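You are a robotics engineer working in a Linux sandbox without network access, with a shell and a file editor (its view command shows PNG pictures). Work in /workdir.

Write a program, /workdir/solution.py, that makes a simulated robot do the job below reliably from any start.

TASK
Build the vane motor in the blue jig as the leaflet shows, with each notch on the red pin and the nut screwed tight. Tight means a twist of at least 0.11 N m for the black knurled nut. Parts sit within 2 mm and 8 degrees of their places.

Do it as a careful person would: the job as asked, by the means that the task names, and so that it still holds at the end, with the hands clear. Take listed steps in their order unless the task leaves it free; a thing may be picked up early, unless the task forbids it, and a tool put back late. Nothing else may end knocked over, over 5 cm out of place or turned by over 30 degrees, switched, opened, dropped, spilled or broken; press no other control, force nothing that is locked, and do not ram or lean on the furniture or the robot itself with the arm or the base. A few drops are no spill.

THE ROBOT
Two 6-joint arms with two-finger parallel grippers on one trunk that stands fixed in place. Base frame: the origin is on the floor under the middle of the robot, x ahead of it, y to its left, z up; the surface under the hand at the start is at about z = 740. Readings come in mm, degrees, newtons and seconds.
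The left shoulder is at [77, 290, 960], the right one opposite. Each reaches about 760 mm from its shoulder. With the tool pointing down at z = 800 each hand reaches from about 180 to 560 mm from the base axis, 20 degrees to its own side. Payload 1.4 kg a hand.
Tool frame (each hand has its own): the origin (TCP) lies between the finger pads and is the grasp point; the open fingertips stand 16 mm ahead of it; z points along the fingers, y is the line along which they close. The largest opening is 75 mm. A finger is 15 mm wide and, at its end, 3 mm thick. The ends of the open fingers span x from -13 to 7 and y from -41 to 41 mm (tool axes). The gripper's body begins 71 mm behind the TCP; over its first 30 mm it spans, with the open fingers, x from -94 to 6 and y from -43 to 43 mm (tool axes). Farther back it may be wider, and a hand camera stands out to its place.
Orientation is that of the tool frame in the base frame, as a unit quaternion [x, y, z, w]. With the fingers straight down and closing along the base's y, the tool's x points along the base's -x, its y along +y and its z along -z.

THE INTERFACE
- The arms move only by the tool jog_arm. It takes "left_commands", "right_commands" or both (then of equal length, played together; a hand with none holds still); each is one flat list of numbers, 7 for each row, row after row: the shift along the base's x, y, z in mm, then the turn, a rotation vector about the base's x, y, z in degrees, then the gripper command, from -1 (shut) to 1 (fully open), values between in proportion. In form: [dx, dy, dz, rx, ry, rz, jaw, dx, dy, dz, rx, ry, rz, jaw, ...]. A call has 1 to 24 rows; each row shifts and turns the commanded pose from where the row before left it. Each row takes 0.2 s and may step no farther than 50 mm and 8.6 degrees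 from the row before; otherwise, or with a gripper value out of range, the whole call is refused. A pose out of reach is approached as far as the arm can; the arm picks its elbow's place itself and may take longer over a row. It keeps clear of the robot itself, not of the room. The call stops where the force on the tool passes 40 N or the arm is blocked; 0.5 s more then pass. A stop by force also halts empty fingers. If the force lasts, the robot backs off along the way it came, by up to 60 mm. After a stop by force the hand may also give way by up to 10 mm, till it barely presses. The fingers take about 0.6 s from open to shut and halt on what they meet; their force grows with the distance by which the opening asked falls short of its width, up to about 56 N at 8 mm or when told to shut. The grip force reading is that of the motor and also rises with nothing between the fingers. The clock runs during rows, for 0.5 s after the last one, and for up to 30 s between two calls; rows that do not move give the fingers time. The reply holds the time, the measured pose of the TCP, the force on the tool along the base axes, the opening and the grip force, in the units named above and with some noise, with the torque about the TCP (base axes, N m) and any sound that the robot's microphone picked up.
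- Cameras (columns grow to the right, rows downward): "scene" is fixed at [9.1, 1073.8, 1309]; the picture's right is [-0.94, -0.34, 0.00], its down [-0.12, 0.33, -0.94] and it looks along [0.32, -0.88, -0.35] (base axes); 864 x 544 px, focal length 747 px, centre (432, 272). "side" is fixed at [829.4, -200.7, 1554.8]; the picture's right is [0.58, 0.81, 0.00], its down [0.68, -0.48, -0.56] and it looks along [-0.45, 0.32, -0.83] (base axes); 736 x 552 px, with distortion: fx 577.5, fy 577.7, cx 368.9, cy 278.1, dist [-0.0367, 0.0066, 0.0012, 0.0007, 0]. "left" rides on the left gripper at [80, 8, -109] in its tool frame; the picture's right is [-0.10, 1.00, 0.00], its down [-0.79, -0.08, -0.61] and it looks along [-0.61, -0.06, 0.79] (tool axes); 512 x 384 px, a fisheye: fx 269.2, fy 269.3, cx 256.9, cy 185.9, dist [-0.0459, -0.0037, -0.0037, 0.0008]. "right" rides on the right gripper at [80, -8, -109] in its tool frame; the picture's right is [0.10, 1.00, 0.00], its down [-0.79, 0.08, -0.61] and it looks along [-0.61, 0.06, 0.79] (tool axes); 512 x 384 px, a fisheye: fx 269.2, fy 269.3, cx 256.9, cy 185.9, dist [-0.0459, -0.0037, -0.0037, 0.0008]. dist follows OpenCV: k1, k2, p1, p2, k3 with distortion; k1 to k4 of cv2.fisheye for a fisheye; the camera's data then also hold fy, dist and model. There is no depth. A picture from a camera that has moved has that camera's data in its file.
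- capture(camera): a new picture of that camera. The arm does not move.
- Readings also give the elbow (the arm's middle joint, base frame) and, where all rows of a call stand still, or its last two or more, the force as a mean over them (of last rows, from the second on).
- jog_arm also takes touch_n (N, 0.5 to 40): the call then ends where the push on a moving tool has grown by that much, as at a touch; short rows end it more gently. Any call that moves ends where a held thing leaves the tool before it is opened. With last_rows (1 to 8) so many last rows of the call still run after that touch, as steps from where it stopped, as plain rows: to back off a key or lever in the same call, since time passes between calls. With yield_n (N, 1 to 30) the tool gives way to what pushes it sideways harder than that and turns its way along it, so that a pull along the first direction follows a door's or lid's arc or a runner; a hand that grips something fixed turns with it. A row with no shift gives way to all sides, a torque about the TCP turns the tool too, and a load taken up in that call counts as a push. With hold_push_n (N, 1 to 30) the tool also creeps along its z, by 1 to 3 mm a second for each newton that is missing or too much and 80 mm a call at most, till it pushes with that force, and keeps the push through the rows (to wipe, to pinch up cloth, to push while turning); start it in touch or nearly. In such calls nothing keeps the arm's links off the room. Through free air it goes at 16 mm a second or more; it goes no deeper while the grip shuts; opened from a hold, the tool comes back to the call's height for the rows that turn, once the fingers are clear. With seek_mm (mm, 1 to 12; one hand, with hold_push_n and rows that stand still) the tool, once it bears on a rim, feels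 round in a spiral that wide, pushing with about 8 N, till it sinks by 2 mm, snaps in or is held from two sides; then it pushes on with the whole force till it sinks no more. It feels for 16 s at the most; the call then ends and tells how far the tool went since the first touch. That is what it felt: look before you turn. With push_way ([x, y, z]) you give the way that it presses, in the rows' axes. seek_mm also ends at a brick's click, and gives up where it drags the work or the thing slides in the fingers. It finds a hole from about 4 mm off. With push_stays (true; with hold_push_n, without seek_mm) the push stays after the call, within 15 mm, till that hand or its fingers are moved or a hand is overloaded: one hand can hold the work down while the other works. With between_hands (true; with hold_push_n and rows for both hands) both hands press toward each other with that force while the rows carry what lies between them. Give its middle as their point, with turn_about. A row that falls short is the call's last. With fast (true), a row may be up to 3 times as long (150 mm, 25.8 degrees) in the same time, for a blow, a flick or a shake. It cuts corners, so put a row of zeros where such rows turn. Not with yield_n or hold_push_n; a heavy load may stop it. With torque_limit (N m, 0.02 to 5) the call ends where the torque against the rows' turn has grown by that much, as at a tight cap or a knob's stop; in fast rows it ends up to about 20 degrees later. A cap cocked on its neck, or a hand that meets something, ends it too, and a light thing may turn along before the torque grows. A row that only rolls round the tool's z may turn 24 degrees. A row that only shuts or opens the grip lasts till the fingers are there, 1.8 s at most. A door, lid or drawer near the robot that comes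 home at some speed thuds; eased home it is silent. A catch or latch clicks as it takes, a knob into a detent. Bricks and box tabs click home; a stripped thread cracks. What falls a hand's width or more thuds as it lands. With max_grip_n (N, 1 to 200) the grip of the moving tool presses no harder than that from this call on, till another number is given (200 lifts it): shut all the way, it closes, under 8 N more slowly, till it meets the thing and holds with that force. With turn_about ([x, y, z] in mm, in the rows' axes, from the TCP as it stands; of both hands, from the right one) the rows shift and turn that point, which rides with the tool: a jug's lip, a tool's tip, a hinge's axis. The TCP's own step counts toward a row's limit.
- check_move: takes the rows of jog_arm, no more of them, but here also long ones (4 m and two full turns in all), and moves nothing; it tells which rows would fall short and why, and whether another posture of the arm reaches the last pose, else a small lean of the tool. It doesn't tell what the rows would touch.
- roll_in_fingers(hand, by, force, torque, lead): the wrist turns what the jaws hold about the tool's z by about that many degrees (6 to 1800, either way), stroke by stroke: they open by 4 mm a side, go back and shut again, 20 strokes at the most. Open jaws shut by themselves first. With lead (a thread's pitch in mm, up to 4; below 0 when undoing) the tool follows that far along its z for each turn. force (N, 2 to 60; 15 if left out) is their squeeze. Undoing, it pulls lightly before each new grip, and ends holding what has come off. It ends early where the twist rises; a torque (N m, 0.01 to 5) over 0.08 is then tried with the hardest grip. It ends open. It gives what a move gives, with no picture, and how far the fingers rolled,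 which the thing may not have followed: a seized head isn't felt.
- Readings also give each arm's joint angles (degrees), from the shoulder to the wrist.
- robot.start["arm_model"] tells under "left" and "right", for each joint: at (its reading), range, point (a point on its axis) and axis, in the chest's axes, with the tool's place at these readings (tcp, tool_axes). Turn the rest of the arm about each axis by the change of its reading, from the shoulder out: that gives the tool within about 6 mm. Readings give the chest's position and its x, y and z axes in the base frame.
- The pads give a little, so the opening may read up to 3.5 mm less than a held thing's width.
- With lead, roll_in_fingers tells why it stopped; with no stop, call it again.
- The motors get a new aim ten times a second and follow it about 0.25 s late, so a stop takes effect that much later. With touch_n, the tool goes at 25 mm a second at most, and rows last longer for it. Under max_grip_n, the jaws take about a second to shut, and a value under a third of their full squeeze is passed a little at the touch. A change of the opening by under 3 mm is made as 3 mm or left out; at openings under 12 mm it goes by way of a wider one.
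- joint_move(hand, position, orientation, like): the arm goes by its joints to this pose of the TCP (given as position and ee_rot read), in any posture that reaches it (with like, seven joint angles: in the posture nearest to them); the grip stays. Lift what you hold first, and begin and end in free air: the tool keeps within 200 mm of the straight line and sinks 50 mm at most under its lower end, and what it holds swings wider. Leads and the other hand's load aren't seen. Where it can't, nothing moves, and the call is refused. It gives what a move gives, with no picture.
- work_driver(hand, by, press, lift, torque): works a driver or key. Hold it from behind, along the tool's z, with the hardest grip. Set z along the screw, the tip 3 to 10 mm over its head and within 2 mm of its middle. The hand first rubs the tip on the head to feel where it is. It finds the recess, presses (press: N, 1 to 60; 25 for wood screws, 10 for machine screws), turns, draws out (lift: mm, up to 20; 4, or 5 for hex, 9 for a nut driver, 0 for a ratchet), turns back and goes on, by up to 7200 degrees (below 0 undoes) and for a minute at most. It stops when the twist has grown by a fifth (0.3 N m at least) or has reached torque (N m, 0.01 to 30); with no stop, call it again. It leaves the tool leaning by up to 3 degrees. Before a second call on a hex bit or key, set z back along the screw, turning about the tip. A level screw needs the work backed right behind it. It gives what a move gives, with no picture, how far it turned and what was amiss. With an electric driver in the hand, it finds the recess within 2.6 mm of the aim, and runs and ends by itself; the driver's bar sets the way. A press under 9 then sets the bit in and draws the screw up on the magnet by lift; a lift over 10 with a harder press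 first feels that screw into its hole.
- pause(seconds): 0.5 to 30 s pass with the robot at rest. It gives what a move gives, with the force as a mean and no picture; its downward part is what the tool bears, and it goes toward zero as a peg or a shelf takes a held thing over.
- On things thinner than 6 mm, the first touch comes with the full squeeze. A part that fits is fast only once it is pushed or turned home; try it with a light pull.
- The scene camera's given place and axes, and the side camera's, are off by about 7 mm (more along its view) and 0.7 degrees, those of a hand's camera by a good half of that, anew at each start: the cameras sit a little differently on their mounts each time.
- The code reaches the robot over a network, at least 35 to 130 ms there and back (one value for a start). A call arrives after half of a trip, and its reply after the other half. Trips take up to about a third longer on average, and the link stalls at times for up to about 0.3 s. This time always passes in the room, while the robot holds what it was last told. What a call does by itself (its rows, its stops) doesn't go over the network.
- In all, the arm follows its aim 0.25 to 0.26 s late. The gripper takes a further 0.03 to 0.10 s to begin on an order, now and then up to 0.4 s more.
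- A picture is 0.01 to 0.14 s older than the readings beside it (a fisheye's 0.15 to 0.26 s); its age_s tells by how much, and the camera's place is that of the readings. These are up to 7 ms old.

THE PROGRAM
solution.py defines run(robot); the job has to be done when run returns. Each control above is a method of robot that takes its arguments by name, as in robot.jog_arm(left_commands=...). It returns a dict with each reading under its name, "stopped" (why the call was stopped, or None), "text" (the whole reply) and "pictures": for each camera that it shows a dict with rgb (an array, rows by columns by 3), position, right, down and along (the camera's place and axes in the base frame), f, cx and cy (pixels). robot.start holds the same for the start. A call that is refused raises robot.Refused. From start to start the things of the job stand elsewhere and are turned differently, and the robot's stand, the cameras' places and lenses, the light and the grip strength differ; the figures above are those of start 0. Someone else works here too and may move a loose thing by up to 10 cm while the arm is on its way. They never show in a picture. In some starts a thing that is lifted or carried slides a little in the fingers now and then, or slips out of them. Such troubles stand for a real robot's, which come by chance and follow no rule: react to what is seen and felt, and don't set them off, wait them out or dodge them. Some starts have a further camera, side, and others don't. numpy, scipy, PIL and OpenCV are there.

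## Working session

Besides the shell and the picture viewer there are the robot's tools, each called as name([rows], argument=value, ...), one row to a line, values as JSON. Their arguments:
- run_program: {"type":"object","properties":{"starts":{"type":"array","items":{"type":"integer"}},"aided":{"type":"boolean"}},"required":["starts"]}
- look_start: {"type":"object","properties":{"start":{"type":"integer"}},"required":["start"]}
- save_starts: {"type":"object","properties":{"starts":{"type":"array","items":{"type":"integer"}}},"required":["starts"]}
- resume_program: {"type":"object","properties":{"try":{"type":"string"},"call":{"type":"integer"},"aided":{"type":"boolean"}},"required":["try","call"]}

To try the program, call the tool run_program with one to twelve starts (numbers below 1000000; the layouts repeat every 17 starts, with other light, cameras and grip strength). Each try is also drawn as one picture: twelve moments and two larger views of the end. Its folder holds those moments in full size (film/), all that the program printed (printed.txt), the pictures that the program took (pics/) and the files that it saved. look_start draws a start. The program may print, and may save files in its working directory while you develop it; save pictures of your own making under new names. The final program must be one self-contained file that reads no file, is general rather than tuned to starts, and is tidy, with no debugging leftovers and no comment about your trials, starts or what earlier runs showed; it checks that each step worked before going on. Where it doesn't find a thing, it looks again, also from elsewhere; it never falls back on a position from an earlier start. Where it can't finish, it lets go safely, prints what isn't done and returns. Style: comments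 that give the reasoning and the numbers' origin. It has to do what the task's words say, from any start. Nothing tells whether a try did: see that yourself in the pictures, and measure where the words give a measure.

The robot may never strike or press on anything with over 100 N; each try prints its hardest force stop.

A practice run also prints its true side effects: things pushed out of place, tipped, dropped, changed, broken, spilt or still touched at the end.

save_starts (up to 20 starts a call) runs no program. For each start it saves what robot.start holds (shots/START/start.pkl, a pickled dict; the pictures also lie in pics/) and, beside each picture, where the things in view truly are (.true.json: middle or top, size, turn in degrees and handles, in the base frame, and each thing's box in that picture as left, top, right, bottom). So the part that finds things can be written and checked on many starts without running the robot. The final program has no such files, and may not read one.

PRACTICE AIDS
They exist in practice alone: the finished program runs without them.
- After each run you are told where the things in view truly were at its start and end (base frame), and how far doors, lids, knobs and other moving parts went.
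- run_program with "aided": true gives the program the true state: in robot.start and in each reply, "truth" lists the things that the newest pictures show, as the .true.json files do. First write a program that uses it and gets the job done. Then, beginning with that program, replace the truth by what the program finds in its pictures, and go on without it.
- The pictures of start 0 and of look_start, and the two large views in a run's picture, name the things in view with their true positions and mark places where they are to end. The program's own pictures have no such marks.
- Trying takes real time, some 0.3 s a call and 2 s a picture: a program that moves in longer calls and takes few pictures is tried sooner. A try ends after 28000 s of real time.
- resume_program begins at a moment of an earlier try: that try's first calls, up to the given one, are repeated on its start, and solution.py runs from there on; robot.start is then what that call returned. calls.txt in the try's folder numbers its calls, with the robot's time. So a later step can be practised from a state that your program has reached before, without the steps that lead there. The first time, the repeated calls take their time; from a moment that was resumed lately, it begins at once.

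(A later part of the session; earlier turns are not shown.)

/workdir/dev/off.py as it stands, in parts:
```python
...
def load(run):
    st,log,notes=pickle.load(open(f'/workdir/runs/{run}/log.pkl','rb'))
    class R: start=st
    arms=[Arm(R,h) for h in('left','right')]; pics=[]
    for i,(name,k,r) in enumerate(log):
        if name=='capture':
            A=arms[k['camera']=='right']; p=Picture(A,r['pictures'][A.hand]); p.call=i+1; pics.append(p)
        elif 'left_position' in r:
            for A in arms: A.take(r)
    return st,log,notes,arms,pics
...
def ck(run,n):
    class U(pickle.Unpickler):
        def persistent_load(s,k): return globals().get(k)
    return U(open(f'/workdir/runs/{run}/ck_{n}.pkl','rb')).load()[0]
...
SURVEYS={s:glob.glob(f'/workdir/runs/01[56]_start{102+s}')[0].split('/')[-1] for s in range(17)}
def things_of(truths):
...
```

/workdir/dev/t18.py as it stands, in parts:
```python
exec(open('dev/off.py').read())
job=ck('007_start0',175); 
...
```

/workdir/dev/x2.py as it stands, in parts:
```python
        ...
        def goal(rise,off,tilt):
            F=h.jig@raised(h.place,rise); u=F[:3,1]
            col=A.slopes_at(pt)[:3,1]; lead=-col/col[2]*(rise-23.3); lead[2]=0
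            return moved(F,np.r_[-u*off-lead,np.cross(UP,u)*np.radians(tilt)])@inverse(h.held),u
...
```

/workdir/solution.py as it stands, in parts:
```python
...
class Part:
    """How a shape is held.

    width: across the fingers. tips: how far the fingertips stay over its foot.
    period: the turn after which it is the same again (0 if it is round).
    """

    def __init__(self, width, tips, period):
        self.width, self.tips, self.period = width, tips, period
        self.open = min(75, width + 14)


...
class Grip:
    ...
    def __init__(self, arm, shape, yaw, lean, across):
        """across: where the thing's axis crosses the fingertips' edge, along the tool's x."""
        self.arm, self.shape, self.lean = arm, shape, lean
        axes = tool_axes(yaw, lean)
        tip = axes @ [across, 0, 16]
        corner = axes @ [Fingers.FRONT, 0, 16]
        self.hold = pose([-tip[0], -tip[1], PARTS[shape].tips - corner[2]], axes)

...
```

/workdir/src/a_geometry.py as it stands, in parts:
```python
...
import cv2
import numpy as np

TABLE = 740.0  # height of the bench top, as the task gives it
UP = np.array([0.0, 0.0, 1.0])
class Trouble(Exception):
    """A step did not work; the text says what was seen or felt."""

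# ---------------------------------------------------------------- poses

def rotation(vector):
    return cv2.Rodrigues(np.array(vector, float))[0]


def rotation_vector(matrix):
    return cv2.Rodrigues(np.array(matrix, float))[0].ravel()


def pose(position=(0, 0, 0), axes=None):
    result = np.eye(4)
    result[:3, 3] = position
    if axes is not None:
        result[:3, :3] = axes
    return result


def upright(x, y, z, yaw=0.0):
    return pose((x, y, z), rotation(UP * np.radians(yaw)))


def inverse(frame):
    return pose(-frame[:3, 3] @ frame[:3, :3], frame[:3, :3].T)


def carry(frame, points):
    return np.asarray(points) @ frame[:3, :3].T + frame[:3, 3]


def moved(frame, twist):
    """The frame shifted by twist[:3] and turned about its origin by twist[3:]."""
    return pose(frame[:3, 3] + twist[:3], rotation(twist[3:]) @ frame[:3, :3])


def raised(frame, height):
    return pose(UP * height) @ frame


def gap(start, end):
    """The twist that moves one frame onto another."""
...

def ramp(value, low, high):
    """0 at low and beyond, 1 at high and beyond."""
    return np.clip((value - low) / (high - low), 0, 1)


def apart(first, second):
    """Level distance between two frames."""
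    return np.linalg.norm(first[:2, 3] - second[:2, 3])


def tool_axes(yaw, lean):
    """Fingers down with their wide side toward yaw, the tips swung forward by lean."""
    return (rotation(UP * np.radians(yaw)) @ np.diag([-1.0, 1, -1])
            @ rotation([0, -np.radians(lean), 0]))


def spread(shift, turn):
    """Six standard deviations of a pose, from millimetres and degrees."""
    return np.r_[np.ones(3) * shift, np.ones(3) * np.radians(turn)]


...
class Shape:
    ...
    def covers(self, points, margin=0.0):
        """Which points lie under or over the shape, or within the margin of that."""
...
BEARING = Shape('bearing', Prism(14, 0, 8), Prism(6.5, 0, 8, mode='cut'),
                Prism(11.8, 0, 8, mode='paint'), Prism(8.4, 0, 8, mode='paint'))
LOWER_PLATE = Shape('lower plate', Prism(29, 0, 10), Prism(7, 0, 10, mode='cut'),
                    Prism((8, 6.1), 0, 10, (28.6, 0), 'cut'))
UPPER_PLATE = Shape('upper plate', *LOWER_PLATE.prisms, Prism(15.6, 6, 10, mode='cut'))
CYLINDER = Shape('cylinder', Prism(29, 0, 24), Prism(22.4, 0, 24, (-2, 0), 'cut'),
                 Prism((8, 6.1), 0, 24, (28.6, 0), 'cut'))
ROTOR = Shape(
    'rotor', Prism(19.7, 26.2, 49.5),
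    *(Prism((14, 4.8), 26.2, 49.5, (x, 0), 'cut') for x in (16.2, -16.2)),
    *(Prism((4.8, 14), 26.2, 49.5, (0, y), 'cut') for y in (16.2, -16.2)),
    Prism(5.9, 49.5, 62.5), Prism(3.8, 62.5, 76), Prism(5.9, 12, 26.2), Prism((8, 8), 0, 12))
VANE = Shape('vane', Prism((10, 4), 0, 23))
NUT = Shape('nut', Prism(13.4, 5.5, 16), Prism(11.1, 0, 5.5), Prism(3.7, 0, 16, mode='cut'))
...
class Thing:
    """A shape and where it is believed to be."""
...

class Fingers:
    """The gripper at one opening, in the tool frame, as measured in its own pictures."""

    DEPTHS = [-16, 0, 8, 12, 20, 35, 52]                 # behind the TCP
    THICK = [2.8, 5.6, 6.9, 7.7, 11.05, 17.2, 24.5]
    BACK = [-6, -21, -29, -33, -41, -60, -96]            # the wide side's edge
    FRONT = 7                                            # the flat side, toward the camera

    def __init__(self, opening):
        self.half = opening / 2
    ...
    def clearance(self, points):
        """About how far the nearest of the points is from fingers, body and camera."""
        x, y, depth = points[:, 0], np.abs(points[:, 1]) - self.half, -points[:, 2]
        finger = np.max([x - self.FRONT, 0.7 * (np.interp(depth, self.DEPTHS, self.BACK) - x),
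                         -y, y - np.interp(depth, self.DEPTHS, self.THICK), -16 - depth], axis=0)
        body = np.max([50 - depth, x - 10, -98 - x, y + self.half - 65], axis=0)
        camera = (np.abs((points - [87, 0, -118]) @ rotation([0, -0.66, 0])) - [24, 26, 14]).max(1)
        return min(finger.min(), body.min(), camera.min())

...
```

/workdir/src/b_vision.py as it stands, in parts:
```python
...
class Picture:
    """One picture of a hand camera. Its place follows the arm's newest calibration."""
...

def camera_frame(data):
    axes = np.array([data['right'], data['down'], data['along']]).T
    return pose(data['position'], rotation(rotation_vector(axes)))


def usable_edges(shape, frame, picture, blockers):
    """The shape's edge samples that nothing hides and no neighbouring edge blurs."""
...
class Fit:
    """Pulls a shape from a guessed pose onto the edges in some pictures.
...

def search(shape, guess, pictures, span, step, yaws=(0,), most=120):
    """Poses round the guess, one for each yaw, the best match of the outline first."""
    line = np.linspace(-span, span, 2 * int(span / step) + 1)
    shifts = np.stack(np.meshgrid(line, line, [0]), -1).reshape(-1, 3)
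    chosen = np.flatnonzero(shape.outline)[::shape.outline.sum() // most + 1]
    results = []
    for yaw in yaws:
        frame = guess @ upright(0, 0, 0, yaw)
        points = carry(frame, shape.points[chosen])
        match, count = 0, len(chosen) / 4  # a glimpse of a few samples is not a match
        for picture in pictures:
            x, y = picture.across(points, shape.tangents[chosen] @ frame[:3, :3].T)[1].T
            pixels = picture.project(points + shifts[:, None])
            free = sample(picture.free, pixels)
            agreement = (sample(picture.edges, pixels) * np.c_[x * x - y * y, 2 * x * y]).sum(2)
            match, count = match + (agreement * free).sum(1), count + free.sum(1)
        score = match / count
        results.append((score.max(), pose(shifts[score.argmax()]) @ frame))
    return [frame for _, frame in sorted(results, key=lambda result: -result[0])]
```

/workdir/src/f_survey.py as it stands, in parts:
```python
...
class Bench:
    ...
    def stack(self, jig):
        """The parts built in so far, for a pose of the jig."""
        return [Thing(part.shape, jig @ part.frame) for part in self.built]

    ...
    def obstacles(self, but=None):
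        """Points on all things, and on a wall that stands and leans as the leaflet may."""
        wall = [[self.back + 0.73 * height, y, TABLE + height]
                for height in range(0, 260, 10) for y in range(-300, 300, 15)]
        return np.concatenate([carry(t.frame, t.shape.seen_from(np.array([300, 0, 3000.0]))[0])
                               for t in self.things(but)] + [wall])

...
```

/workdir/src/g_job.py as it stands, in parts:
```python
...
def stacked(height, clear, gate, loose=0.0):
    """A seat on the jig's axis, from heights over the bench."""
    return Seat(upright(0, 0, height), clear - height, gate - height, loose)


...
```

View /workdir/pics/f.png

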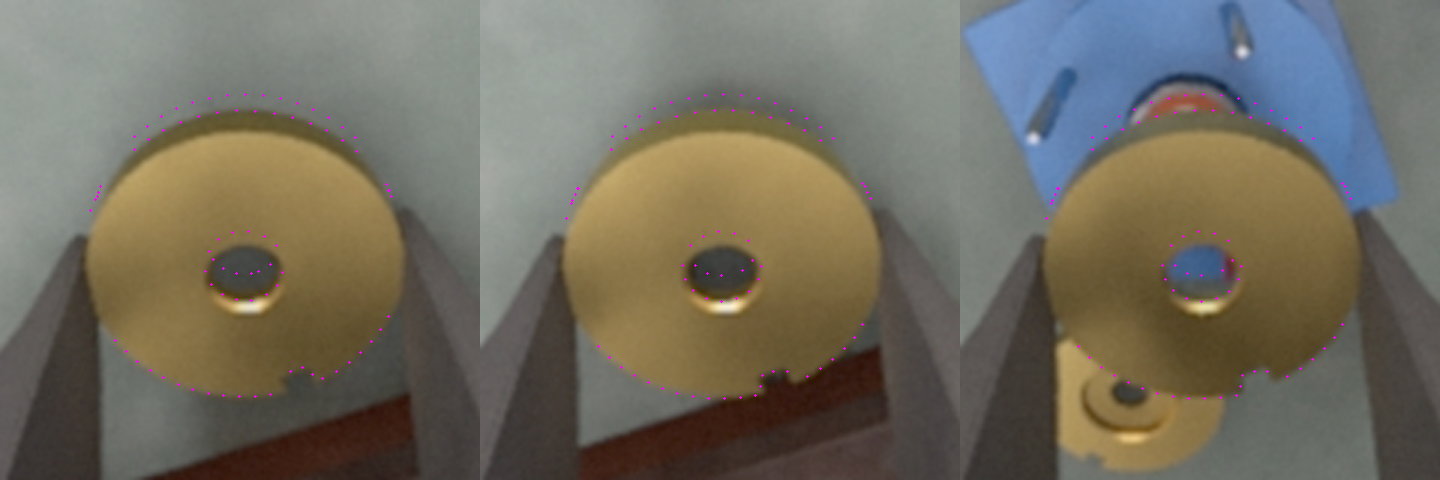

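```bash
cd /workdir && mkdir -p old && cp -r src old/src3 && python3 - <<'EOF'
import re
s=open('src/a_geometry.py').read()
a=s.index('# ---------------------------------------------------------------- poses'); b=s.index('def ramp(')
s=s[:a]+'''# ---------------------------------------------------------------- poses
# Most of these also take whole arrays of poses, so that many grips can be judged at once.

CROSS = np.cross(np.eye(3)[:, None], np.eye(3))


def skew(vector):
    return np.einsum('ijk,...j->...ik', CROSS, vector)


def rotation(vector):
    turn, angle = skew(vector), np.linalg.norm(vector, axis=-1)[..., None, None] / np.pi
    return np.eye(3) + np.sinc(angle) * turn + np.sinc(angle / 2) ** 2 / 2 * turn @ turn


def rotation_vector(matrix):
    sine = np.einsum('ijk,...kj->...i', CROSS, matrix) / 2
    angle = np.arctan2(np.linalg.norm(sine, axis=-1), (np.einsum('...ii', matrix) - 1) / 2)
    return sine / np.sinc(angle / np.pi)[..., None]


def squared(axes):
    """The rotation whose columns are nearest to three rounded axes."""
    left, _, right = np.linalg.svd(np.transpose(axes))
    return left @ right


def pose(position=(0, 0, 0), axes=np.eye(3)):
    result = np.zeros(np.broadcast_shapes(np.shape(position)[:-1], axes.shape[:-2]) + (4, 4))
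    result[..., :3, :3], result[..., :3, 3], result[..., 3, 3] = axes, position, 1
    return result


def upright(x, y, z, yaw=0.0):
    return pose((x, y, z), rotation(UP * np.radians(yaw)))


def inverse(frame):
    return np.linalg.inv(frame)


def carry(frame, points):
    return np.asarray(points) @ frame[:3, :3].T + frame[:3, 3]


def moved(frame, twist):
    """The frame shifted by twist[:3] and turned about its origin by twist[3:]."""
    return pose(frame[..., :3, 3] + twist[..., :3], rotation(twist[..., 3:]) @ frame[..., :3, :3])


def raised(frame, height):
    return pose(UP * height) @ frame


def gap(start, end):
    """The twist that moves one frame onto another."""
    turn = end[..., :3, :3] @ start[..., :3, :3].swapaxes(-1, -2)
    return np.concatenate([end[..., :3, 3] - start[..., :3, 3], rotation_vector(turn)], -1)


def lever(offset):
    """Turns a twist about one point into the twist about a point that lies at this offset."""
    result = np.eye(6)
    result[:3, 3:] = -skew(offset)
    return result


def yaw_of(frame):
    return np.degrees(np.arctan2(frame[..., 1, 0] - frame[..., 0, 1], frame[..., 0, 0] + frame[..., 1, 1]))


def tilt_of(frame):
    return np.degrees(np.arccos(np.clip(frame[2, 2], -1, 1)))


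def wrapped(degrees, period=360):
    return (degrees + period / 2) % period - period / 2


'''+s[b:]
s=s.replace('''def tool_axes(yaw, lean):
    """Fingers down with their wide side toward yaw, the tips swung forward by lean."""
    return (rotation(UP * np.radians(yaw)) @ np.diag([-1.0, 1, -1])
            @ rotation([0, -np.radians(lean), 0]))
''','''def tool_axes(yaw, lean):
    """Fingers down with their wide side toward yaw, the tips swung forward by lean."""
    return rotation(UP * np.radians(yaw)) @ rotation([0, np.pi - np.radians(lean), 0])


def heading(tool):
    """The yaw that tool_axes was given."""
    return yaw_of(tool * [-1, 1, -1, 1])
''')
s=s.replace('''        x, y, depth = points[:, 0], np.abs(points[:, 1]) - self.half, -points[:, 2]''','''        x, y, depth = points[..., 0], np.abs(points[..., 1]) - self.half, -points[..., 2]''')
s=s.replace('''- [24, 26, 14]).max(1)
        return min(finger.min(), body.min(), camera.min())''','''- [24, 26, 14]).max(-1)
        return np.min([finger, body, camera], axis=(0, -1))''')
open('src/a_geometry.py','w').write(s)
s=open('src/b_vision.py').read()
s=s.replace('''def camera_frame(data):
    axes = np.array([data['right'], data['down'], data['along']]).T
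    return pose(data['position'], rotation(rotation_vector(axes)))


''','')
s=s.replace('''def search(shape, guess''','''def best_fit(shape, guesses, picture, doubt, **options):
    """Edges lie a few pixels apart, so a fit may catch on the wrong one; several starts cure that."""
    return max((Fit(shape, guess, [picture], doubt, **options) for guess in guesses),
               key=lambda fit: fit.support)


def search(shape, guess''')
open('src/b_vision.py','w').write(s)
EOF
cat > src/c_arm.py <<'EOF'
# ---------------------------------------------------------------- the arms

JOINTS = [0, 1, 3, 4, 5, 6]  # of the seven that the robot lists, one is fixed
SHOULDER, WRIST = 1, [3, 4, 5]
# How far friction lets each joint trail its aim, measured by small steps; each arm refines it.
TRAIL = np.radians([0.25, 0.75, 0.6, 0.45, 0.5, 0.35])
# A pulse of one row moves a wrist joint once it passes the trail, then by 1 / 2.3 of the rest.
PULSE_GAIN = 2.3
STIFFNESS = np.array([80, 80, 80, 40, 10, 10]) * 1000.0  # N mm per radian, from the force readings
SAFE = TABLE + 100  # the tallest thing, the finished motor, stands 88 mm high
# The robot lets no corner of the open fingers, the gripper or the camera come
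# nearer than x = 163 under z = 850, where its own beam is (found with check_move).
BEAM_X, BEAM_Z = 163 + 4, 850 + 4
HAND = np.array([[x, side * y, z, 1] for side in (1, -1) for x, y, z in (
    (7, 44, 16), (-6, 44, 16), (7, 56, -35), (-60, 56, -35), (10, 65, -50), (-98, 65, -50),
    (104, 18, -118), (95, 18, -97))]).T
# An arm's unknown errors, in this order, and how large each tends to be.
OFFSET, SAG, BASE, EYE = slice(0, 6), slice(6, 12), slice(12, 15), slice(15, 21)
ERROR_SIZES = np.r_[np.radians([2.5] * 6), np.radians([0.01, 0.3, 0.3, 0.6, 0.6, 0.01]) / 100,
                    [8, 5, 5], spread(4, 0.4)]


class Kinematics:
    """Where one arm's tool is for given joint readings, as the motors have it and in truth."""

    def __init__(self, start, hand):
        self.hand, self.side = hand, 1 if hand == 'left' else -1
        model, camera = start['arm_model'][hand], start['pictures'][hand]
        chest = pose(start['chest position'], squared(start['chest axes']))
        self.zero = np.radians(model['at'])[JOINTS]
        self.limits = np.radians(model['range'])[JOINTS].T
        self.pivots = carry(chest, model['point'])[JOINTS]
        axes = np.array(model['axis'])[JOINTS] @ chest[:3, :3].T
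        self.axes = axes / np.linalg.norm(axes, axis=1)[:, None]
        self.home = chest @ pose(model['tcp'], squared(model['tool_axes']))
        self.mount = inverse(self.home) @ pose(
            camera['position'], squared([camera['right'], camera['down'], camera['along']]))
        self.errors = np.zeros(len(ERROR_SIZES))

    def chain(self, joints):
        """The tool's pose by the model, and its twist for a unit turn of each joint."""
        turns, pivots = rotation(self.axes * (joints - self.zero)[..., None]), self.pivots[..., None]
        links = pose((pivots - turns @ pivots)[..., 0], turns)
        frames = np.stack(list(itertools.accumulate(np.moveaxis(links, -3, 0), np.matmul)), -3)
        tool = frames[..., -1, :, :] @ self.home
        axes = frames[..., :3, :3] @ self.axes[..., None]
        arms = (frames[..., :3, :3] @ pivots)[..., 0] + frames[..., :3, 3] - tool[..., None, :3, 3]
        return tool, np.concatenate([skew(arms) @ axes, axes], -2)[..., 0].swapaxes(-1, -2)

    def solve(self, frame, joints):
        """Joint angles for a pose, starting from the given ones, and whether they reach it."""
        weight = np.array([1, 1, 1, 200, 200, 200])
        for _ in range(16):
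            tool, slopes = self.chain(joints)
            error, slopes = (gap(tool, frame) * weight)[..., None], slopes.swapaxes(-1, -2) * weight
            size = np.linalg.norm(error, axis=-2, keepdims=True)
            if size.max() < 0.02:
                break
            normal = slopes @ slopes.swapaxes(-1, -2) + np.eye(6) * np.minimum(100, 5 * size)
            step = np.linalg.solve(normal, slopes @ error)[..., 0]
            step *= 0.6 / np.maximum(0.6, np.abs(step).max(-1, keepdims=True))
            joints = np.clip(joints + step, *self.limits)
        return joints, size[..., 0, 0] < 0.02

    def levers(self, joints):
        """The lever of the hand's weight about each joint; the weight sits 100 mm behind the TCP."""
        tool, slopes = self.chain(joints)
        return -(slopes[..., :3, :] + 100 * skew(tool[..., :3, 2]) @ slopes[..., 3:, :])[..., 2, :]

    def true_joints(self, joints):
        joints = joints + self.errors[OFFSET]
        return joints + self.errors[SAG] * self.levers(joints)

    def truly(self, joints):
        return pose(self.errors[BASE]) @ self.chain(self.true_joints(joints))[0]

    def eye(self):
        """The camera in the tool frame."""
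        return moved(self.mount, self.errors[EYE])

    def joints_for(self, frames):
        """The readings at which the tool is truly at these poses, and the degrees left to any limit.

        Those are -inf where a pose is out of reach. The elbow counts as at its limit when it is
        bent by 12 degrees: a straighter arm cannot be steered along its length.
        """
        way = frames[..., :2, 3] - self.pivots[0, :2]
        azimuth = np.degrees(np.arctan2(way[..., 1], way[..., 0]))
        roll = wrapped(heading(frames) - azimuth)
        guess = np.stack(np.broadcast_arrays(-self.side * azimuth, 40, 75, 60, 90, self.side * roll), -1)
        joints, reached = self.solve(pose(-self.errors[BASE]) @ frames, np.radians(guess))
        joints = joints - self.errors[SAG] * self.levers(joints) - self.errors[OFFSET]
        low = np.maximum(self.limits[0], np.radians([-180, -180, 12, -180, 0, -180]))
        room = np.degrees(np.minimum(joints - low, self.limits[1] - joints).min(-1))
        hand = self.chain(joints)[0] @ HAND
        clear = ((hand[..., 0, :] > BEAM_X) | (hand[..., 2, :] > BEAM_Z)).all(-1)
        return joints, np.where(reached & clear, room, -np.inf)

    def reaching(self, frame):
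        """The readings for a pose; if it is too far the wrist leans in, if too near the hand moves out."""
        joints, room = self.joints_for(frame)
        if room > 1:
            return joints
        way = np.r_[frame[:2, 3] - self.pivots[0, :2], 0]
        axis = np.cross(way, UP) / np.linalg.norm(way)
        changes = [change for size in np.r_[0.5:6:0.5, 6:45:3] for change in (
            np.r_[0, 0, 0, np.radians(size) * axis], [2 * size, 0, 0, 0, 0, 0],
            np.r_[0, 0, 0, np.radians(size) * UP], np.r_[0, 0, 0, np.radians(-size) * UP])]
        joints, room = self.joints_for(moved(frame, np.array(changes)))
        if room.max() <= 1:
            raise Trouble(f'the {self.hand} arm cannot reach {frame[:3, 3].round()}')
        return joints[np.argmax(room > 1)]

    def straight(self, start, goal):
        """Joint waypoints, 20 mm apart, of the straight way between two poses."""
        twist = gap(start, goal)
        count = int(np.linalg.norm(twist[:3]) / 20) + 1
        return [self.reaching(moved(start, twist * (k + 1) / count)) for k in range(count)]


class Arm(Kinematics):
    """Moves one arm. Every move is laid out in joint angles, because friction acts joint by joint."""

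    def __init__(self, robot, hand):
        super().__init__(robot.start, hand)
        self.robot, self.rows = robot, []
        self.aim, self.jaw, self.load = self.zero.copy(), 1.0, 0.0
        self.bias, self.trail = np.zeros(6), TRAIL.copy()  # bias: against unmodelled weight
        self.breakaway = TRAIL[WRIST]
        self.note(robot.start)

    def note(self, reply):
        """Keeps the readings of a reply: the angles, good to 0.06 degrees, refined by the pose."""
        self.reply = reply
        listed = np.radians(reply[self.hand + '_joint angles'])[JOINTS]
        read = pose(reply[self.hand + '_position'], Rotation.from_quat(reply[self.hand + '_ee_rot']).as_matrix())
        tool, slopes = self.chain(listed)
        weight = np.radians(0.06) / spread(0.15, 0.06)
        error, slopes = gap(tool, read) * weight, slopes * weight[:, None]
        self.joints = listed + np.linalg.solve(slopes.T @ slopes + np.eye(6), slopes.T @ error)
        self.opening = reply[self.hand + '_grip_width']

    def tool(self):
        return self.truly(self.joints)

    def slopes_at(self, point):
        """The twist of a point of the tool for a unit turn of each joint."""
        tool, slopes = self.chain(self.true_joints(self.joints))
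        return lever(tool[:3, :3] @ point) @ slopes

    def resting(self, joints):
        """The aims that hold the joints there, midway in their friction, with the load in the hand."""
        return joints + self.bias + self.load * self.chain(joints)[1][..., 2, :] / STIFFNESS

    def queue(self, aims):
        """Adds rows that take the command through these joint aims; a step over the limits is split."""
        for aim in np.clip(aims, *self.limits):
            whole = gap(self.chain(self.aim)[0], self.chain(aim)[0])
            count = int(max(np.linalg.norm(whole[:3]) / 48, np.degrees(np.linalg.norm(whole[3:])) / 8.3)) + 1
            frames = self.chain(np.linspace(self.aim, aim, count + 1))[0]
            self.rows += [[*step[:3], *np.degrees(step[3:]), self.jaw]
                          for step in gap(frames[:-1], frames[1:]).round(9)]
            self.aim = aim

    def play(self, **options):
        """Sends the queued rows."""
        rows, self.rows = self.rows, []
        for first in range(0, len(rows), 24):
            commands = {self.hand + '_commands': np.ravel(rows[first:first + 24]).tolist()}
            self.note(self.robot.jog_arm(**commands, **options))
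            if self.reply['stopped'] or 'out of reach' in self.reply['text']:
                why = self.reply['stopped'] or 'out of reach'
                print('  STOP', self.reply['text'][:600])  # DEBUG
                self.regain()
                raise Trouble(f'the {self.hand} arm fell short: {why}')

    def regain(self):
        """After a stop the robot's command is unknown; a joint move to the present pose sets it anew."""
        self.aim = self.joints.copy()
        try:
            self.note(self.robot.joint_move(hand=self.hand, position=self.reply[self.hand + '_position'],
                                            orientation=self.reply[self.hand + '_ee_rot']))
        except self.robot.Refused as refusal:
            print('  refused', refusal)  # DEBUG
            pass

    def glide(self, path, speed):
        """Queues a ride through joint aims at up to speed (mm/s; 4 mm count as a degree of the tool).

        It always ends at 30 mm/s, so that the joints always trail alike when they stop.
        """
        path = np.array([self.aim, *path])
        twists = (self.chain((path[1:] + path[:-1]) / 2)[1] @ np.diff(path, axis=0)[..., None])[..., 0]
        lengths = np.maximum(np.linalg.norm(twists[:, :3], axis=1), 4 * np.degrees(np.linalg.norm(twists[:, 3:], axis=1)))
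        marks = np.r_[0, np.cumsum(lengths + 1e-3)]
        for count in itertools.count(1):
            row = np.arange(count)
            pace = np.minimum(np.minimum(12 + 10 * row, 6 + 7 * row[::-1]), 0.2 * speed)
            if pace.sum() >= marks[-1]:
                break
        at = np.cumsum(pace) / pace.sum() * marks[-1]
        self.queue(np.stack([np.interp(at, marks, column) for column in path.T], 1))

    def follow(self, path, speed=160, free=True):
        """Goes through joint waypoints, each aim leading by what its joint trails.

        free: nothing is touched, so a joint that was running at the end shows by its miss
        how far off its lead is.
        """
        path = np.array([self.joints, *path])
        steps = np.diff(path, axis=0)
        lead = self.trail * np.tanh(3 * steps / self.trail)
        self.queue([self.resting(path[0]) + lead[0]])
        self.glide(self.resting(path[1:]) + lead, speed)
        self.queue([self.aim] * 2)
        self.play()
        miss = np.clip(path[-1] - self.joints, -0.01, 0.01) * (free & (np.abs(steps[-1]) > 1.2 * self.trail))
        self.bias += 0.2 * miss
        self.trail = np.clip(self.trail + 0.2 * miss * np.sign(steps[-1]), 0.5 * TRAIL, 2 * TRAIL)
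        LOG.notes.append(('follow', len(LOG.log), steps[-1], path[-1] - self.joints, self.bias.copy(), self.trail.copy(), free, self.load))  # DEBUG

    def line(self, goal, speed=80, free=True):
        """Moves the tool straight to a pose."""
        self.follow(self.straight(self.tool(), goal), speed, free)

    def drop_in(self, goal):
        """Comes down onto a pose anew from 10 mm above: a short, direct move would end in a jump."""
        self.follow([self.reaching(raised(goal, 10)), self.reaching(goal)], 60)

    def travel(self, goal, hang=0.0):
        """Goes up to the safe height, across by the joints and down. hang: of a load, under the tips."""
        level = SAFE + 18 + hang
        start = self.tool()
        if apart(start, goal) < 20 and np.linalg.norm(gap(start, goal)[3:]) < 0.15:
            return self.line(goal, 120)
        over = raised(goal, max(0, level - goal[2, 3]))
        path = self.straight(start, raised(start, max(0, level - start[2, 3])))
        for joints in np.linspace(path[-1], self.reaching(over), 9)[1:]:
            between = self.truly(joints)
            path.append(self.reaching(raised(between, max(0, level - between[2, 3]))))
        self.follow(path + self.straight(over, goal) * int(over[2, 3] > goal[2, 3]))

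    def peck(self, goal, point, depth, lift):
        """Brings a point of the tool down onto its goal, aiming depth (mm) beyond it.

        Friction makes a slow push end in a jump of millimetres, but a short pulse moves a
        wrist joint by tenths. So the wrist aims the point (after a lift, if it rests on something)
        and then the shoulder alone comes down. Each millimetre of depth presses with 0.4 N.
        """
        slopes, used = self.slopes_at(point), [SHOULDER, *WRIST]
        error = gap(self.tool() @ pose(point), goal @ pose(point))
        step, start = np.zeros(6), self.joints
        step[used] = np.linalg.solve(slopes[[0, 1, 2, 5]][:, used], error[[0, 1, 2, 5]])
        taps = np.clip(step[WRIST], -0.025, 0.025)
        down = np.eye(6)[SHOULDER] * -np.sign(slopes[2, SHOULDER])
        high = self.resting(start) - lift * down * (self.trail + np.radians(0.8))
        self.queue([high] * 2 * lift)
        high[WRIST] += taps
        pulse = high.copy()
        pulse[WRIST] += self.breakaway * np.tanh(taps / 0.0007) + (PULSE_GAIN - 1) * taps
        low = high.copy()
        low[SHOULDER] = (self.resting(start) + step + down * (self.trail + depth / abs(slopes[2, SHOULDER])))[SHOULDER]
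        self.queue([pulse, high, (high + low) / 2, low, low, low])
        self.play()
        # What a tap fell short by shows how much of the pulse went into breaking away.
        short = (taps - (self.joints - start)[WRIST]) * np.sign(taps) * (np.abs(taps) > 0.001)
        self.breakaway = np.clip(self.breakaway + np.clip(0.7 * short, -0.003, 0.003), 0.002, 0.03)
        LOG.notes.append(('peck', len(LOG.log), step, self.joints - start, self.breakaway.copy()))  # DEBUG

    def set_jaw(self, opening):
        """Sets the opening for the next rows; the 75 mm span the command's range in proportion."""
        self.jaw = opening / 37.5 - 1

    def grip(self, opening):
        """Queues taking the strain off the joints, so that nothing jumps, and then moving the fingers."""
        self.queue([self.resting(self.joints)])
        self.set_jaw(opening)
        self.queue([self.aim] * 2)

    def look(self):
        return Picture(self, self.robot.capture(camera=self.hand)['pictures'][self.hand])


EOF
sed -i 's/^import numpy as np$/import numpy as np\nfrom scipy.spatial.transform import Rotation/' src/a_geometry.py
cat > src/e_plan.py <<'EOF'
# ---------------------------------------------------------------- planning the grips

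class Part:
    """How a shape is held.

    width: across the fingers. tips: how far the fingertips stay over its foot. top: where the
    gripped wall ends. period: the turn after which it is the same again (0 if it is round).
    weight: in N, from its size and its metal.
    """

    def __init__(self, width, tips, top, period, weight):
        self.width, self.tips, self.top, self.period, self.weight = width, tips, top, period, weight
        self.wide, self.ajar = min(75, width + 14), width + 8  # the openings to take it and to let go


PARTS = {BEARING: Part(28, 3, 8, 0, 0.3), LOWER_PLATE: Part(58, 3, 10, 360, 2), UPPER_PLATE: Part(58, 3, 10, 360, 2),
         CYLINDER: Part(58, 12, 24, 360, 2), ROTOR: Part(39.4, 35, 49.5, 90, 2.2), VANE: Part(4, 14, 23, 180, 0),
         NUT: Part(26.8, 7, 16, 0, 0.4)}
LEANS = (-8, 0, 8, 16, 24, 30, 36)  # beyond these the camera comes down among the parts
YAW_STEP = 6


class Seat:
    """Where a thing is to go, with some heights over that place.

    clear: its foot passes over all that is near. gate: it meets the first close fit.
    rim: the fingertips find ground. loose: it may be let go. play: how far it can be off at the gate.
    """

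    def __init__(self, frame, clear=0.0, gate=0.0, rim=0.0, loose=1.5, play=(0.6, 0.6)):
        self.frame, self.clear, self.gate, self.rim, self.loose, self.play = frame, clear, gate, rim, loose, play

    def at(self, frame):
        return Seat(frame, self.clear, self.gate, self.rim, self.loose, self.play)


class Way:
    """One move of a thing: the arm, the tool's pose in the thing's frame, and the seat as it arrives."""

    def __init__(self, cost, thing=None, arm=None, hold=None, seat=None):
        self.cost, self.thing, self.arm, self.hold, self.seat = cost, thing, arm, hold, seat


class Grips:
    """All the ways to hold one shape: a row for each arm and lean, a column for each yaw."""

    def __init__(self, arms, shape):
        self.shape, self.part = shape, PARTS[shape]
        self.step = 180 if shape is VANE else YAW_STEP
        # A round thing touches each finger along one upright line. A leaning finger reaches
        # lowest with its front corner, so that line is brought nearer to it. A flat vane can
        # be held by either corner, which keeps the fingers away from the rotor's shaft.
        self.kinds = [(arm, lean, across) for arm in arms for lean in LEANS
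                      for across in ((3, -3) if shape is VANE else (1 + lean / 12,))]
        self.holds = np.array([[self.hold(yaw, lean, across) for yaw in range(0, 360, self.step)]
                               for _, lean, across in self.kinds])

    def hold(self, yaw, lean, across):
        """across: where the thing's axis crosses the fingertips' edge, along the tool's x."""
        axes = tool_axes(yaw, lean)
        x, y, _ = axes @ [across, 0, 16]
        return pose([-x, -y, self.part.tips - (TIPS @ axes[2]).min()], axes)

    def costs(self, frame, rises, opening, obstacles):
        """How awkward each grip is with the thing there and at these heights over it; inf if it can't be."""
        foot = raised(frame, rises[0])
        far = np.linalg.norm(obstacles[:, :2] - foot[:2, 3], axis=1)
        above = obstacles[:, 2] - foot[2, 3] - self.part.tips
        # Near the tips the fingers are slim; the hand spreads out only higher up.
        near = np.r_[obstacles[(above > 0) & (far < np.minimum(opening / 2 + 35 + 3 * above, 200))], [[0, 0, 0]]]
        table = []
        for (arm, lean, _), holds in zip(self.kinds, self.holds):
            joints, room = arm.joints_for(np.array([raised(frame, rise) @ holds for rise in rises]))
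            cost = (ramp(np.degrees(joints[..., 2]), 50, 15) + ramp(room, 10, 3)).max(0) + abs(lean - 1) / 20
            cost[room.min(0) < 3] = np.inf
            for k in np.flatnonzero(np.isfinite(cost)):
                points = carry(inverse(foot @ holds[k]), near)
                clear = min(Fingers(width).clearance(points) for width in (opening, self.part.width))
                cost[k] += 3 * ramp(clear, 6, 1.5) if clear > 1.5 else np.inf
            table.append(cost)
        return np.array(table)

    def taking(self, frame, obstacles):
        local = carry(inverse(frame), obstacles)
        covered = (self.shape.covers(local, -1) & (local[:, 2] > self.shape.high[2] + 3)).any()
        return self.costs(frame, (0, 20), self.part.wide, obstacles) + 10 * covered * (frame[2, 3] < TABLE + 10)

    def putting(self, seat, obstacles):
        return self.costs(seat.frame, (max(0, seat.rim - self.part.tips), seat.clear + 6), self.part.ajar, obstacles)

    def turns(self):
        """The shifts of the columns that leave the thing as it is."""
        return range(0, 360 // self.step, max(1, self.part.period // self.step))

    def best_way(self, thing, seat, taking, putting, turns):
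        """The cheapest way by two tables of costs, with the seat turned by one of the given shifts."""
        total = np.array([taking + np.roll(putting, -turn, 1) for turn in turns])
        turn, kind, yaw = np.unravel_index(total.argmin(), total.shape)
        return Way(total.min(), thing, self.kinds[kind][0], self.holds[kind, yaw],
                   seat.at(seat.frame @ upright(0, 0, 0, turns[turn] * self.step)))

    def by_way_of(self, thing, stop, taking, stopping, putting):
        """The first leg of the cheapest way that sets the thing down at a stop and takes it anew."""
        putting = np.min([np.roll(putting, -turn, 1) for turn in self.turns()], axis=0)
        ways = []
        for turn in range(360 // self.step):
            ways.append(self.best_way(thing, stop, taking, stopping, [turn]))
            ways[-1].cost += (np.roll(stopping, -turn, 1) + putting).min()
        return min(ways, key=lambda way: way.cost)


EOF
python3 - <<'EOF'
s=open('/workdir/src/a_geometry.py').read()
s=s.replace('''class Fingers:
    """The gripper''','''TIPS = np.array([[7, 0, 16], [-6, 0, 16]])  # the ends of the fingertips' edge, in the tool frame


class Fingers:
    """The gripper''')
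open('/workdir/src/a_geometry.py','w').write(s)
EOF
sed -i 's/A\.take(r)/A.note(r)/' dev/off.py
cat > dev/t14.py <<'EOF'
exec(open('dev/off.py').read())
JG=[(500,100),(500,104),(500,-50),(466,3),(350,98),(400,100),(492,46),(455,106),(447,95),(352,95),(500,0),(441,-4),(549,152),(457,142),(489,137),(449,110),(403,155)]
for s in map(int,sys.argv[1:]):
    run=SURVEYS[s]; st,log,notes=pickle.load(open(f'runs/{run}/log.pkl','rb')); job=ck(run,len(log)); B=job.bench; arms=job.arms
    T=things_of([r.get('truth') for _,_,r in log])
    for t in B.loose:
        if t.shape in (UPPER_PLATE,): t.frame=upright(*t.frame[:3,3],yaw_of(next(u for u in T if u.shape is t.shape).frame))
    t0=time.time(); out=[]; jig=B.calibration.jig
    fmt=lambda w:'%s%d/%d %.1f'%(w.arm.hand[0],np.round(tilt_of(-w.hold)),np.round(heading(w.seat.frame@w.hold)),w.cost) if w.cost<99 else '-'
    for sh,z,en in ((BEARING,20,47),(LOWER_PLATE,24,43),(ROTOR,8,26),(CYLINDER,34,50),(VANE,0,0),(UPPER_PLATE,58,26),(BEARING,64,20),(NUT,72,12)):
        G=Grips(arms,sh)
        if sh is VANE:
            slots=[Seat(jig@upright(0,0,34,90*k)@upright(14.7,0,0),23.5,23.5,24) for k in range(4)]
            P=[G.putting(x,B.obstacles()) for x in slots]; V=[t for t in B.loose if t.shape is VANE]
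            K=[G.taking(t.frame,B.obstacles(t)) for t in V]
            W=[[G.best_way(t,x,k,p,G.turns()) for x,p in zip(slots,P)] for t,k in zip(V,K)]
            o=min(itertools.permutations(range(4)),key=lambda o:sum(min(W[t][s].cost,20) for s,t in enumerate(o)))
            out.append('['+', '.join(fmt(W[t][s]) for s,t in enumerate(o))+']')
            continue
        seat=Seat(jig@upright(0,0,z),en,en)
        w=min((G.best_way(t,seat,G.taking(t.frame,B.obstacles(t)),G.putting(seat,B.obstacles(t)),G.turns()) for t in B.loose if t.shape is sh),key=lambda w:w.cost)
        if w.cost>3.2: out.append(sh.name[:3]+':'+fmt(w)+'(take %.1f put %.1f)'%(G.taking(w.thing.frame,B.obstacles(w.thing)).min(),G.putting(seat,B.obstacles(w.thing)).min()))
        B.loose.remove(w.thing); B.built.append(Thing(sh,upright(0,0,z)))
    print(s,' '.join(out),'%.0fs'%(time.time()-t0),flush=True)
EOF
python3 - <<'EOF'
s=open('/workdir/src/g_job.py').read()
open('/workdir/src/g_job.py','w').write(s.replace('gate - height, loose)','gate - height)'))
EOF
(python3 dev/t14.py 0 1 2 3 4 5 6 7 8 > /tmp/a.txt 2>&1 & python3 dev/t14.py 9 10 11 12 13 14 15 16 > /tmp/b.txt 2>&1; wait; cat /tmp/a.txt /tmp/b.txt)
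```

```text
0 bea:-(take 0.1 put inf) [-, r30/0 4.9, l0/-90 1.7, l8/0 2.9] bea:-(take 0.1 put inf) 7s
1 bea:-(take 0.1 put inf) rot:r36/85 7.1(take 1.1 put 0.1) [-, r36/1 5.1, l0/-89 1.7, l8/1 3.4] bea:-(take 0.1 put inf) 7s
2 bea:-(take 0.1 put inf) cyl:-(take 1.4 put 0.7) [-, r30/0 4.5, r8/-90 1.3, -] bea:-(take 1.4 put inf) 7s
3 bea:-(take 0.6 put inf) [-, l30/1 4.5, r36/91 3.8, r8/1 3.2] bea:-(take 0.1 put inf) 7s
4 bea:-(take 0.1 put inf) cyl:-(take 0.1 put 0.1) [-, r8/-178 2.5, l0/-88 0.9, l0/2 0.9] bea:-(take 0.1 put inf) 10s
5 bea:-(take 0.1 put inf) [-, r30/1 4.5, l0/-89 0.9, l0/1 0.9] upp:r16/-17 5.0(take 0.1 put 0.1) bea:-(take 0.1 put inf) 10s
6 bea:-(take 1.4 put inf) [-, r30/1 4.5, l8/-89 2.8, l8/1 3.1] upp:l30/-95 3.5(take 1.0 put 0.1) bea:-(take 0.1 put inf) 11s
7 bea:-(take 0.1 put inf) [-, r30/0 4.5, l0/-90 0.9, l8/0 2.9] bea:-(take 0.1 put inf) 8s
8 bea:-(take 0.1 put inf) [-, r30/2 4.5, l8/-88 0.9, l0/2 0.9] bea:-(take 0.1 put inf) 9s
9 bea:-(take 0.1 put inf) [-, r30/1 4.5, l0/-89 0.9, l0/1 0.9] bea:-(take 0.1 put inf) 7s
10 bea:-(take 1.3 put inf) cyl:r16/66 8.1(take 0.1 put 1.3) [-, l30/0 4.5, r8/-90 1.5, -] bea:-(take 0.1 put inf) 8s
11 bea:-(take 0.9 put inf) [-, l30/-1 4.5, r36/89 3.8, r8/-1 3.0] bea:-(take 0.1 put inf) 7s
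12 bea:-(take 0.1 put inf) rot:l36/-94 3.9(take 0.1 put 0.1) cyl:-(take 1.2 put 0.1) [-, l30/2 4.5, l8/-88 3.0, -] bea:-(take 0.1 put inf) nut:l36/-94 3.7(take 2.0 put 0.1) 11s
13 bea:-(take 0.1 put inf) [-, l30/0 4.5, l0/-90 0.9, l0/0 0.9] bea:-(take 0.6 put inf) 8s
14 bea:-(take 0.1 put inf) [-, l30/0 7.2, l8/-90 2.8, l8/0 4.6] bea:-(take 1.1 put inf) nut:r36/48 4.0(take 0.3 put 0.1) 8s
15 bea:-(take 0.1 put inf) [-, l30/1 4.5, l0/-89 1.0, l0/1 2.5] bea:-(take 0.1 put inf) 7s
16 bea:-(take 0.1 put inf) [-, l30/2 4.5, l0/-88 0.9, l0/2 0.9] bea:-(take 0.1 put inf) 8s
```

```bash
cd /workdir && sed -i 's/23.5,23.5,24)/23.5,23.5,30.5)/; s/seat=Seat(jig@upright(0,0,z),en,en)/seat=Seat(jig@upright(0,0,z),en,en,4*(sh is BEARING))/' dev/t14.py && python3 - <<'EOF'
s=open('/workdir/src/e_plan.py').read()
s=s.replace("((3, -3) if shape is VANE","((3, -3, 6, -5) if shape is VANE")
s=s.replace("for (arm, lean, _), holds in zip","for (arm, lean, across), holds in zip")
s=s.replace("""+ abs(lean - 1) / 20
""","""+ abs(lean - 1) / 20
            cost += 0.4 * (abs(across) > 4)
""")
open('/workdir/src/e_plan.py','w').write(s)
s=open('/workdir/dev/t14.py').read()
s=s.replace("""'%s%d/%d %.1f'%(w.arm.hand[0],np.round(tilt_of(-w.hold)),np.round(heading(w.seat.frame@w.hold)),w.cost)""","""'%s%d/%d/%d %.1f'%(w.arm.hand[0],np.round(tilt_of(-w.hold)),np.round(heading(w.seat.frame@w.hold)),np.round(carry(inverse(w.hold),[0,0,14])[0]),w.cost)""")
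open('/workdir/dev/t14.py','w').write(s)
EOF
(python3 dev/t14.py 0 1 2 3 4 5 6 7 8 > /tmp/a.txt 2>&1 & python3 dev/t14.py 9 10 11 12 13 14 15 16 > /tmp/b.txt 2>&1; wait; cat /tmp/a.txt /tmp/b.txt)
```

```text
0 [l8/90/3 1.4, r36/0/0 4.1, r36/90/0 4.2, l8/0/6 1.8] 12s
1 rot:r36/85/17 7.1(take 1.1 put 0.1) [l0/91/3 1.3, r36/1/0 4.3, r36/91/0 4.7, l8/1/6 2.4] bea:l30/43/-1 3.3(take 0.1 put 0.1) 14s
2 cyl:-(take 1.4 put 0.7) [r8/90/6 2.1, r24/0/-3 4.0, r0/-90/6 1.4, r16/0/6 3.5] 10s
3 [r8/91/6 1.9, r24/1/-3 4.0, r24/91/-3 4.0, r8/1/6 2.1] 9s
4 cyl:-(take 0.1 put 0.1) [r8/92/6 1.9, r8/-178/6 2.4, l0/-88/3 0.9, l0/2/3 0.9] 10s
5 [l0/91/6 1.2, l24/1/-3 4.0, l0/-89/3 0.9, l0/1/3 1.0] upp:r16/-17/0 5.0(take 0.1 put 0.1) 12s
6 bea:l30/-89/-1 3.5(take 1.4 put 0.1) [l0/91/6 1.9, r24/1/-3 4.1, l8/-89/6 1.7, l8/1/6 2.3] upp:l30/-95/-1 3.5(take 1.0 put 0.1) 9s
7 [l24/-90/-3 4.1, r36/0/0 4.1, l0/-90/3 0.9, l8/0/6 1.8] 10s
8 [l0/92/6 1.1, r36/2/0 4.1, l0/-88/3 0.9, l0/2/3 1.0] 8s
9 [l8/91/3 1.7, r24/1/-3 4.0, l0/-89/3 0.9, l0/1/3 0.9] 7s
10 cyl:r16/66/2 8.1(take 0.1 put 1.3) [l24/-90/-3 4.0, l24/0/-3 4.0, r8/-90/3 1.9, -] 7s
11 [r8/89/6 1.8, l24/-1/-3 4.0, l16/-91/6 3.6, r8/-1/6 2.0] 7s
12 rot:l36/-94/17 3.9(take 0.1 put 0.1) cyl:-(take 1.2 put 0.1) [l0/92/3 0.9, l24/2/-3 4.0, l8/-88/6 1.9, l16/2/6 3.5] nut:l36/-94/1 3.7(take 2.0 put 0.1) 11s
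13 [l0/90/3 0.9, l24/0/-3 4.0, l0/-90/3 0.9, l0/0/3 0.9] 11s
14 [l24/-90/-3 4.0, l24/0/-1 5.7, l8/-90/6 1.7, l16/0/6 3.5] nut:r36/48/1 4.0(take 0.3 put 0.1) 11s
15 [l0/91/3 1.4, l24/1/-3 4.0, l8/-89/6 1.5, l8/1/6 2.0] 9s
16 [l0/92/3 0.9, l24/2/-3 4.0, l0/-88/3 0.9, l0/2/3 0.9] 9s
```

```bash
cd /workdir && python3 - <<'EOF'
s=open('/workdir/src/e_plan.py').read()
a=s.index('class Seat:'); b=s.index('class Way:')
s=s[:a]+'''class Seat:
    """Where a thing is to go, with some heights over that place.

    clear: its foot passes over all that is near. gate: it meets the first close fit.
    loose: it may be let go. aim: the hand makes for this; 4 mm too deep press it down with 2 N.
    play: how far it can be off at the gate, along its x and y.
    """

    def __init__(self, frame, clear=0.0, gate=0.0, loose=1.5, aim=-4.0, play=(0.6, 0.6)):
        self.frame, self.clear, self.gate, self.loose, self.aim, self.play = frame, clear, gate, loose, aim, play

    def at(self, frame):
        return Seat(frame, self.clear, self.gate, self.loose, self.aim, self.play)


'''+s[b:]
s=s.replace("VANE: Part(4, 14, 23","VANE: Part(4, 17, 23")
s=s.replace('''        x, y, _ = axes @ [across, 0, 16]
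        return pose([-x, -y, self.part.tips - (TIPS @ axes[2]).min()], axes)''','''        x, y, z = axes @ [across, 0, 16]
        return pose([-x, -y, self.part.tips - (z if self.shape is VANE else (TIPS @ axes[2]).min())], axes)''')
s=s.replace("(max(0, seat.rim - self.part.tips), seat.clear + 6)","(max(1.5, seat.aim), seat.clear + 6)")
s=s.replace("above = obstacles[:, 2] - foot[2, 3] - self.part.tips","above = obstacles[:, 2] - foot[2, 3] - self.part.tips + 6 * (self.shape is VANE)")
open('/workdir/src/e_plan.py','w').write(s)
EOF
sed -i 's/23.5,23.5,30.5)/23.5,23.5,19.5,17)/; s/,en,en,4\*(sh is BEARING))/,en,en)/' dev/t14.py
(python3 dev/t14.py 0 1 2 3 4 5 6 7 8 > /tmp/a.txt 2>&1 & python3 dev/t14.py 9 10 11 12 13 14 15 16 > /tmp/b.txt 2>&1; wait; cat /tmp/a.txt /tmp/b.txt)
```

```text
0 [l0/90/3 2.1, r30/0/-2 4.8, r30/90/-4 4.5, l8/0/6 1.9] 11s
1 rot:r36/85/17 6.5(take 1.1 put 0.1) [l0/91/3 1.9, r36/1/-1 5.0, l8/-89/6 2.1, l16/1/4 5.2] bea:l30/43/-1 3.3(take 0.1 put 0.1) 13s
2 cyl:-(take 1.4 put 0.7) [r8/90/3 2.3, r24/0/-4 4.3, r0/-90/6 1.4, r16/0/7 2.9] 13s
3 [r8/91/3 2.2, r24/1/-4 4.3, r30/91/-4 4.0, r8/1/6 2.2] 11s
4 cyl:-(take 0.1 put 0.1) [r8/92/3 2.2, r8/-178/6 2.4, l0/-88/3 0.9, l0/2/3 0.9] 13s
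5 [l0/91/3 1.8, l24/1/-4 4.3, l0/-89/3 0.9, l0/1/3 1.0] upp:r16/-17/0 5.0(take 0.1 put 0.1) 14s
6 bea:l30/-89/-1 3.4(take 1.4 put 0.1) [l0/91/6 3.2, r24/1/-4 4.3, l8/-89/6 1.7, l8/1/6 2.3] upp:l30/-95/-1 3.5(take 1.0 put 0.1) 13s
7 [l0/90/3 2.0, r24/0/-4 4.5, l8/-90/6 1.8, l16/0/7 3.6] 8s
8 [l0/92/3 1.6, r30/2/-2 4.5, l0/-88/3 1.0, l0/2/6 0.9] 8s
9 [r8/91/3 2.3, r24/1/-4 4.3, l0/-89/3 0.9, l0/1/3 0.9] 10s
10 cyl:r16/66/2 7.8(take 0.1 put 1.3) [r24/90/7 5.8, l24/0/-4 4.3, r8/-90/3 2.1, l24/0/7 5.5] 12s
11 [r8/89/3 2.1, l24/-1/-4 4.3, l16/-91/7 3.0, r8/-1/6 2.0] 11s
12 rot:l36/-94/17 3.9(take 0.1 put 0.1) cyl:-(take 1.2 put 0.1) [l0/92/3 1.4, l24/2/-4 4.3, l8/-88/6 1.9, l16/2/7 2.9] nut:l36/-94/1 3.7(take 2.0 put 0.1) 15s
13 [l0/90/3 1.4, l24/0/-4 4.3, l0/-90/3 0.9, l0/0/3 0.9] 12s
14 [l16/90/7 3.5, l24/0/-2 6.4, l8/-90/6 1.7, l16/0/7 2.9] nut:r36/48/1 4.0(take 0.3 put 0.1) 10s
15 [l0/91/3 2.0, l24/1/-4 4.3, l8/-89/6 1.5, l8/1/6 2.0] 10s
16 [l0/92/3 1.4, l24/2/-4 4.3, l0/-88/3 0.9, l0/2/3 0.9] 11s
```

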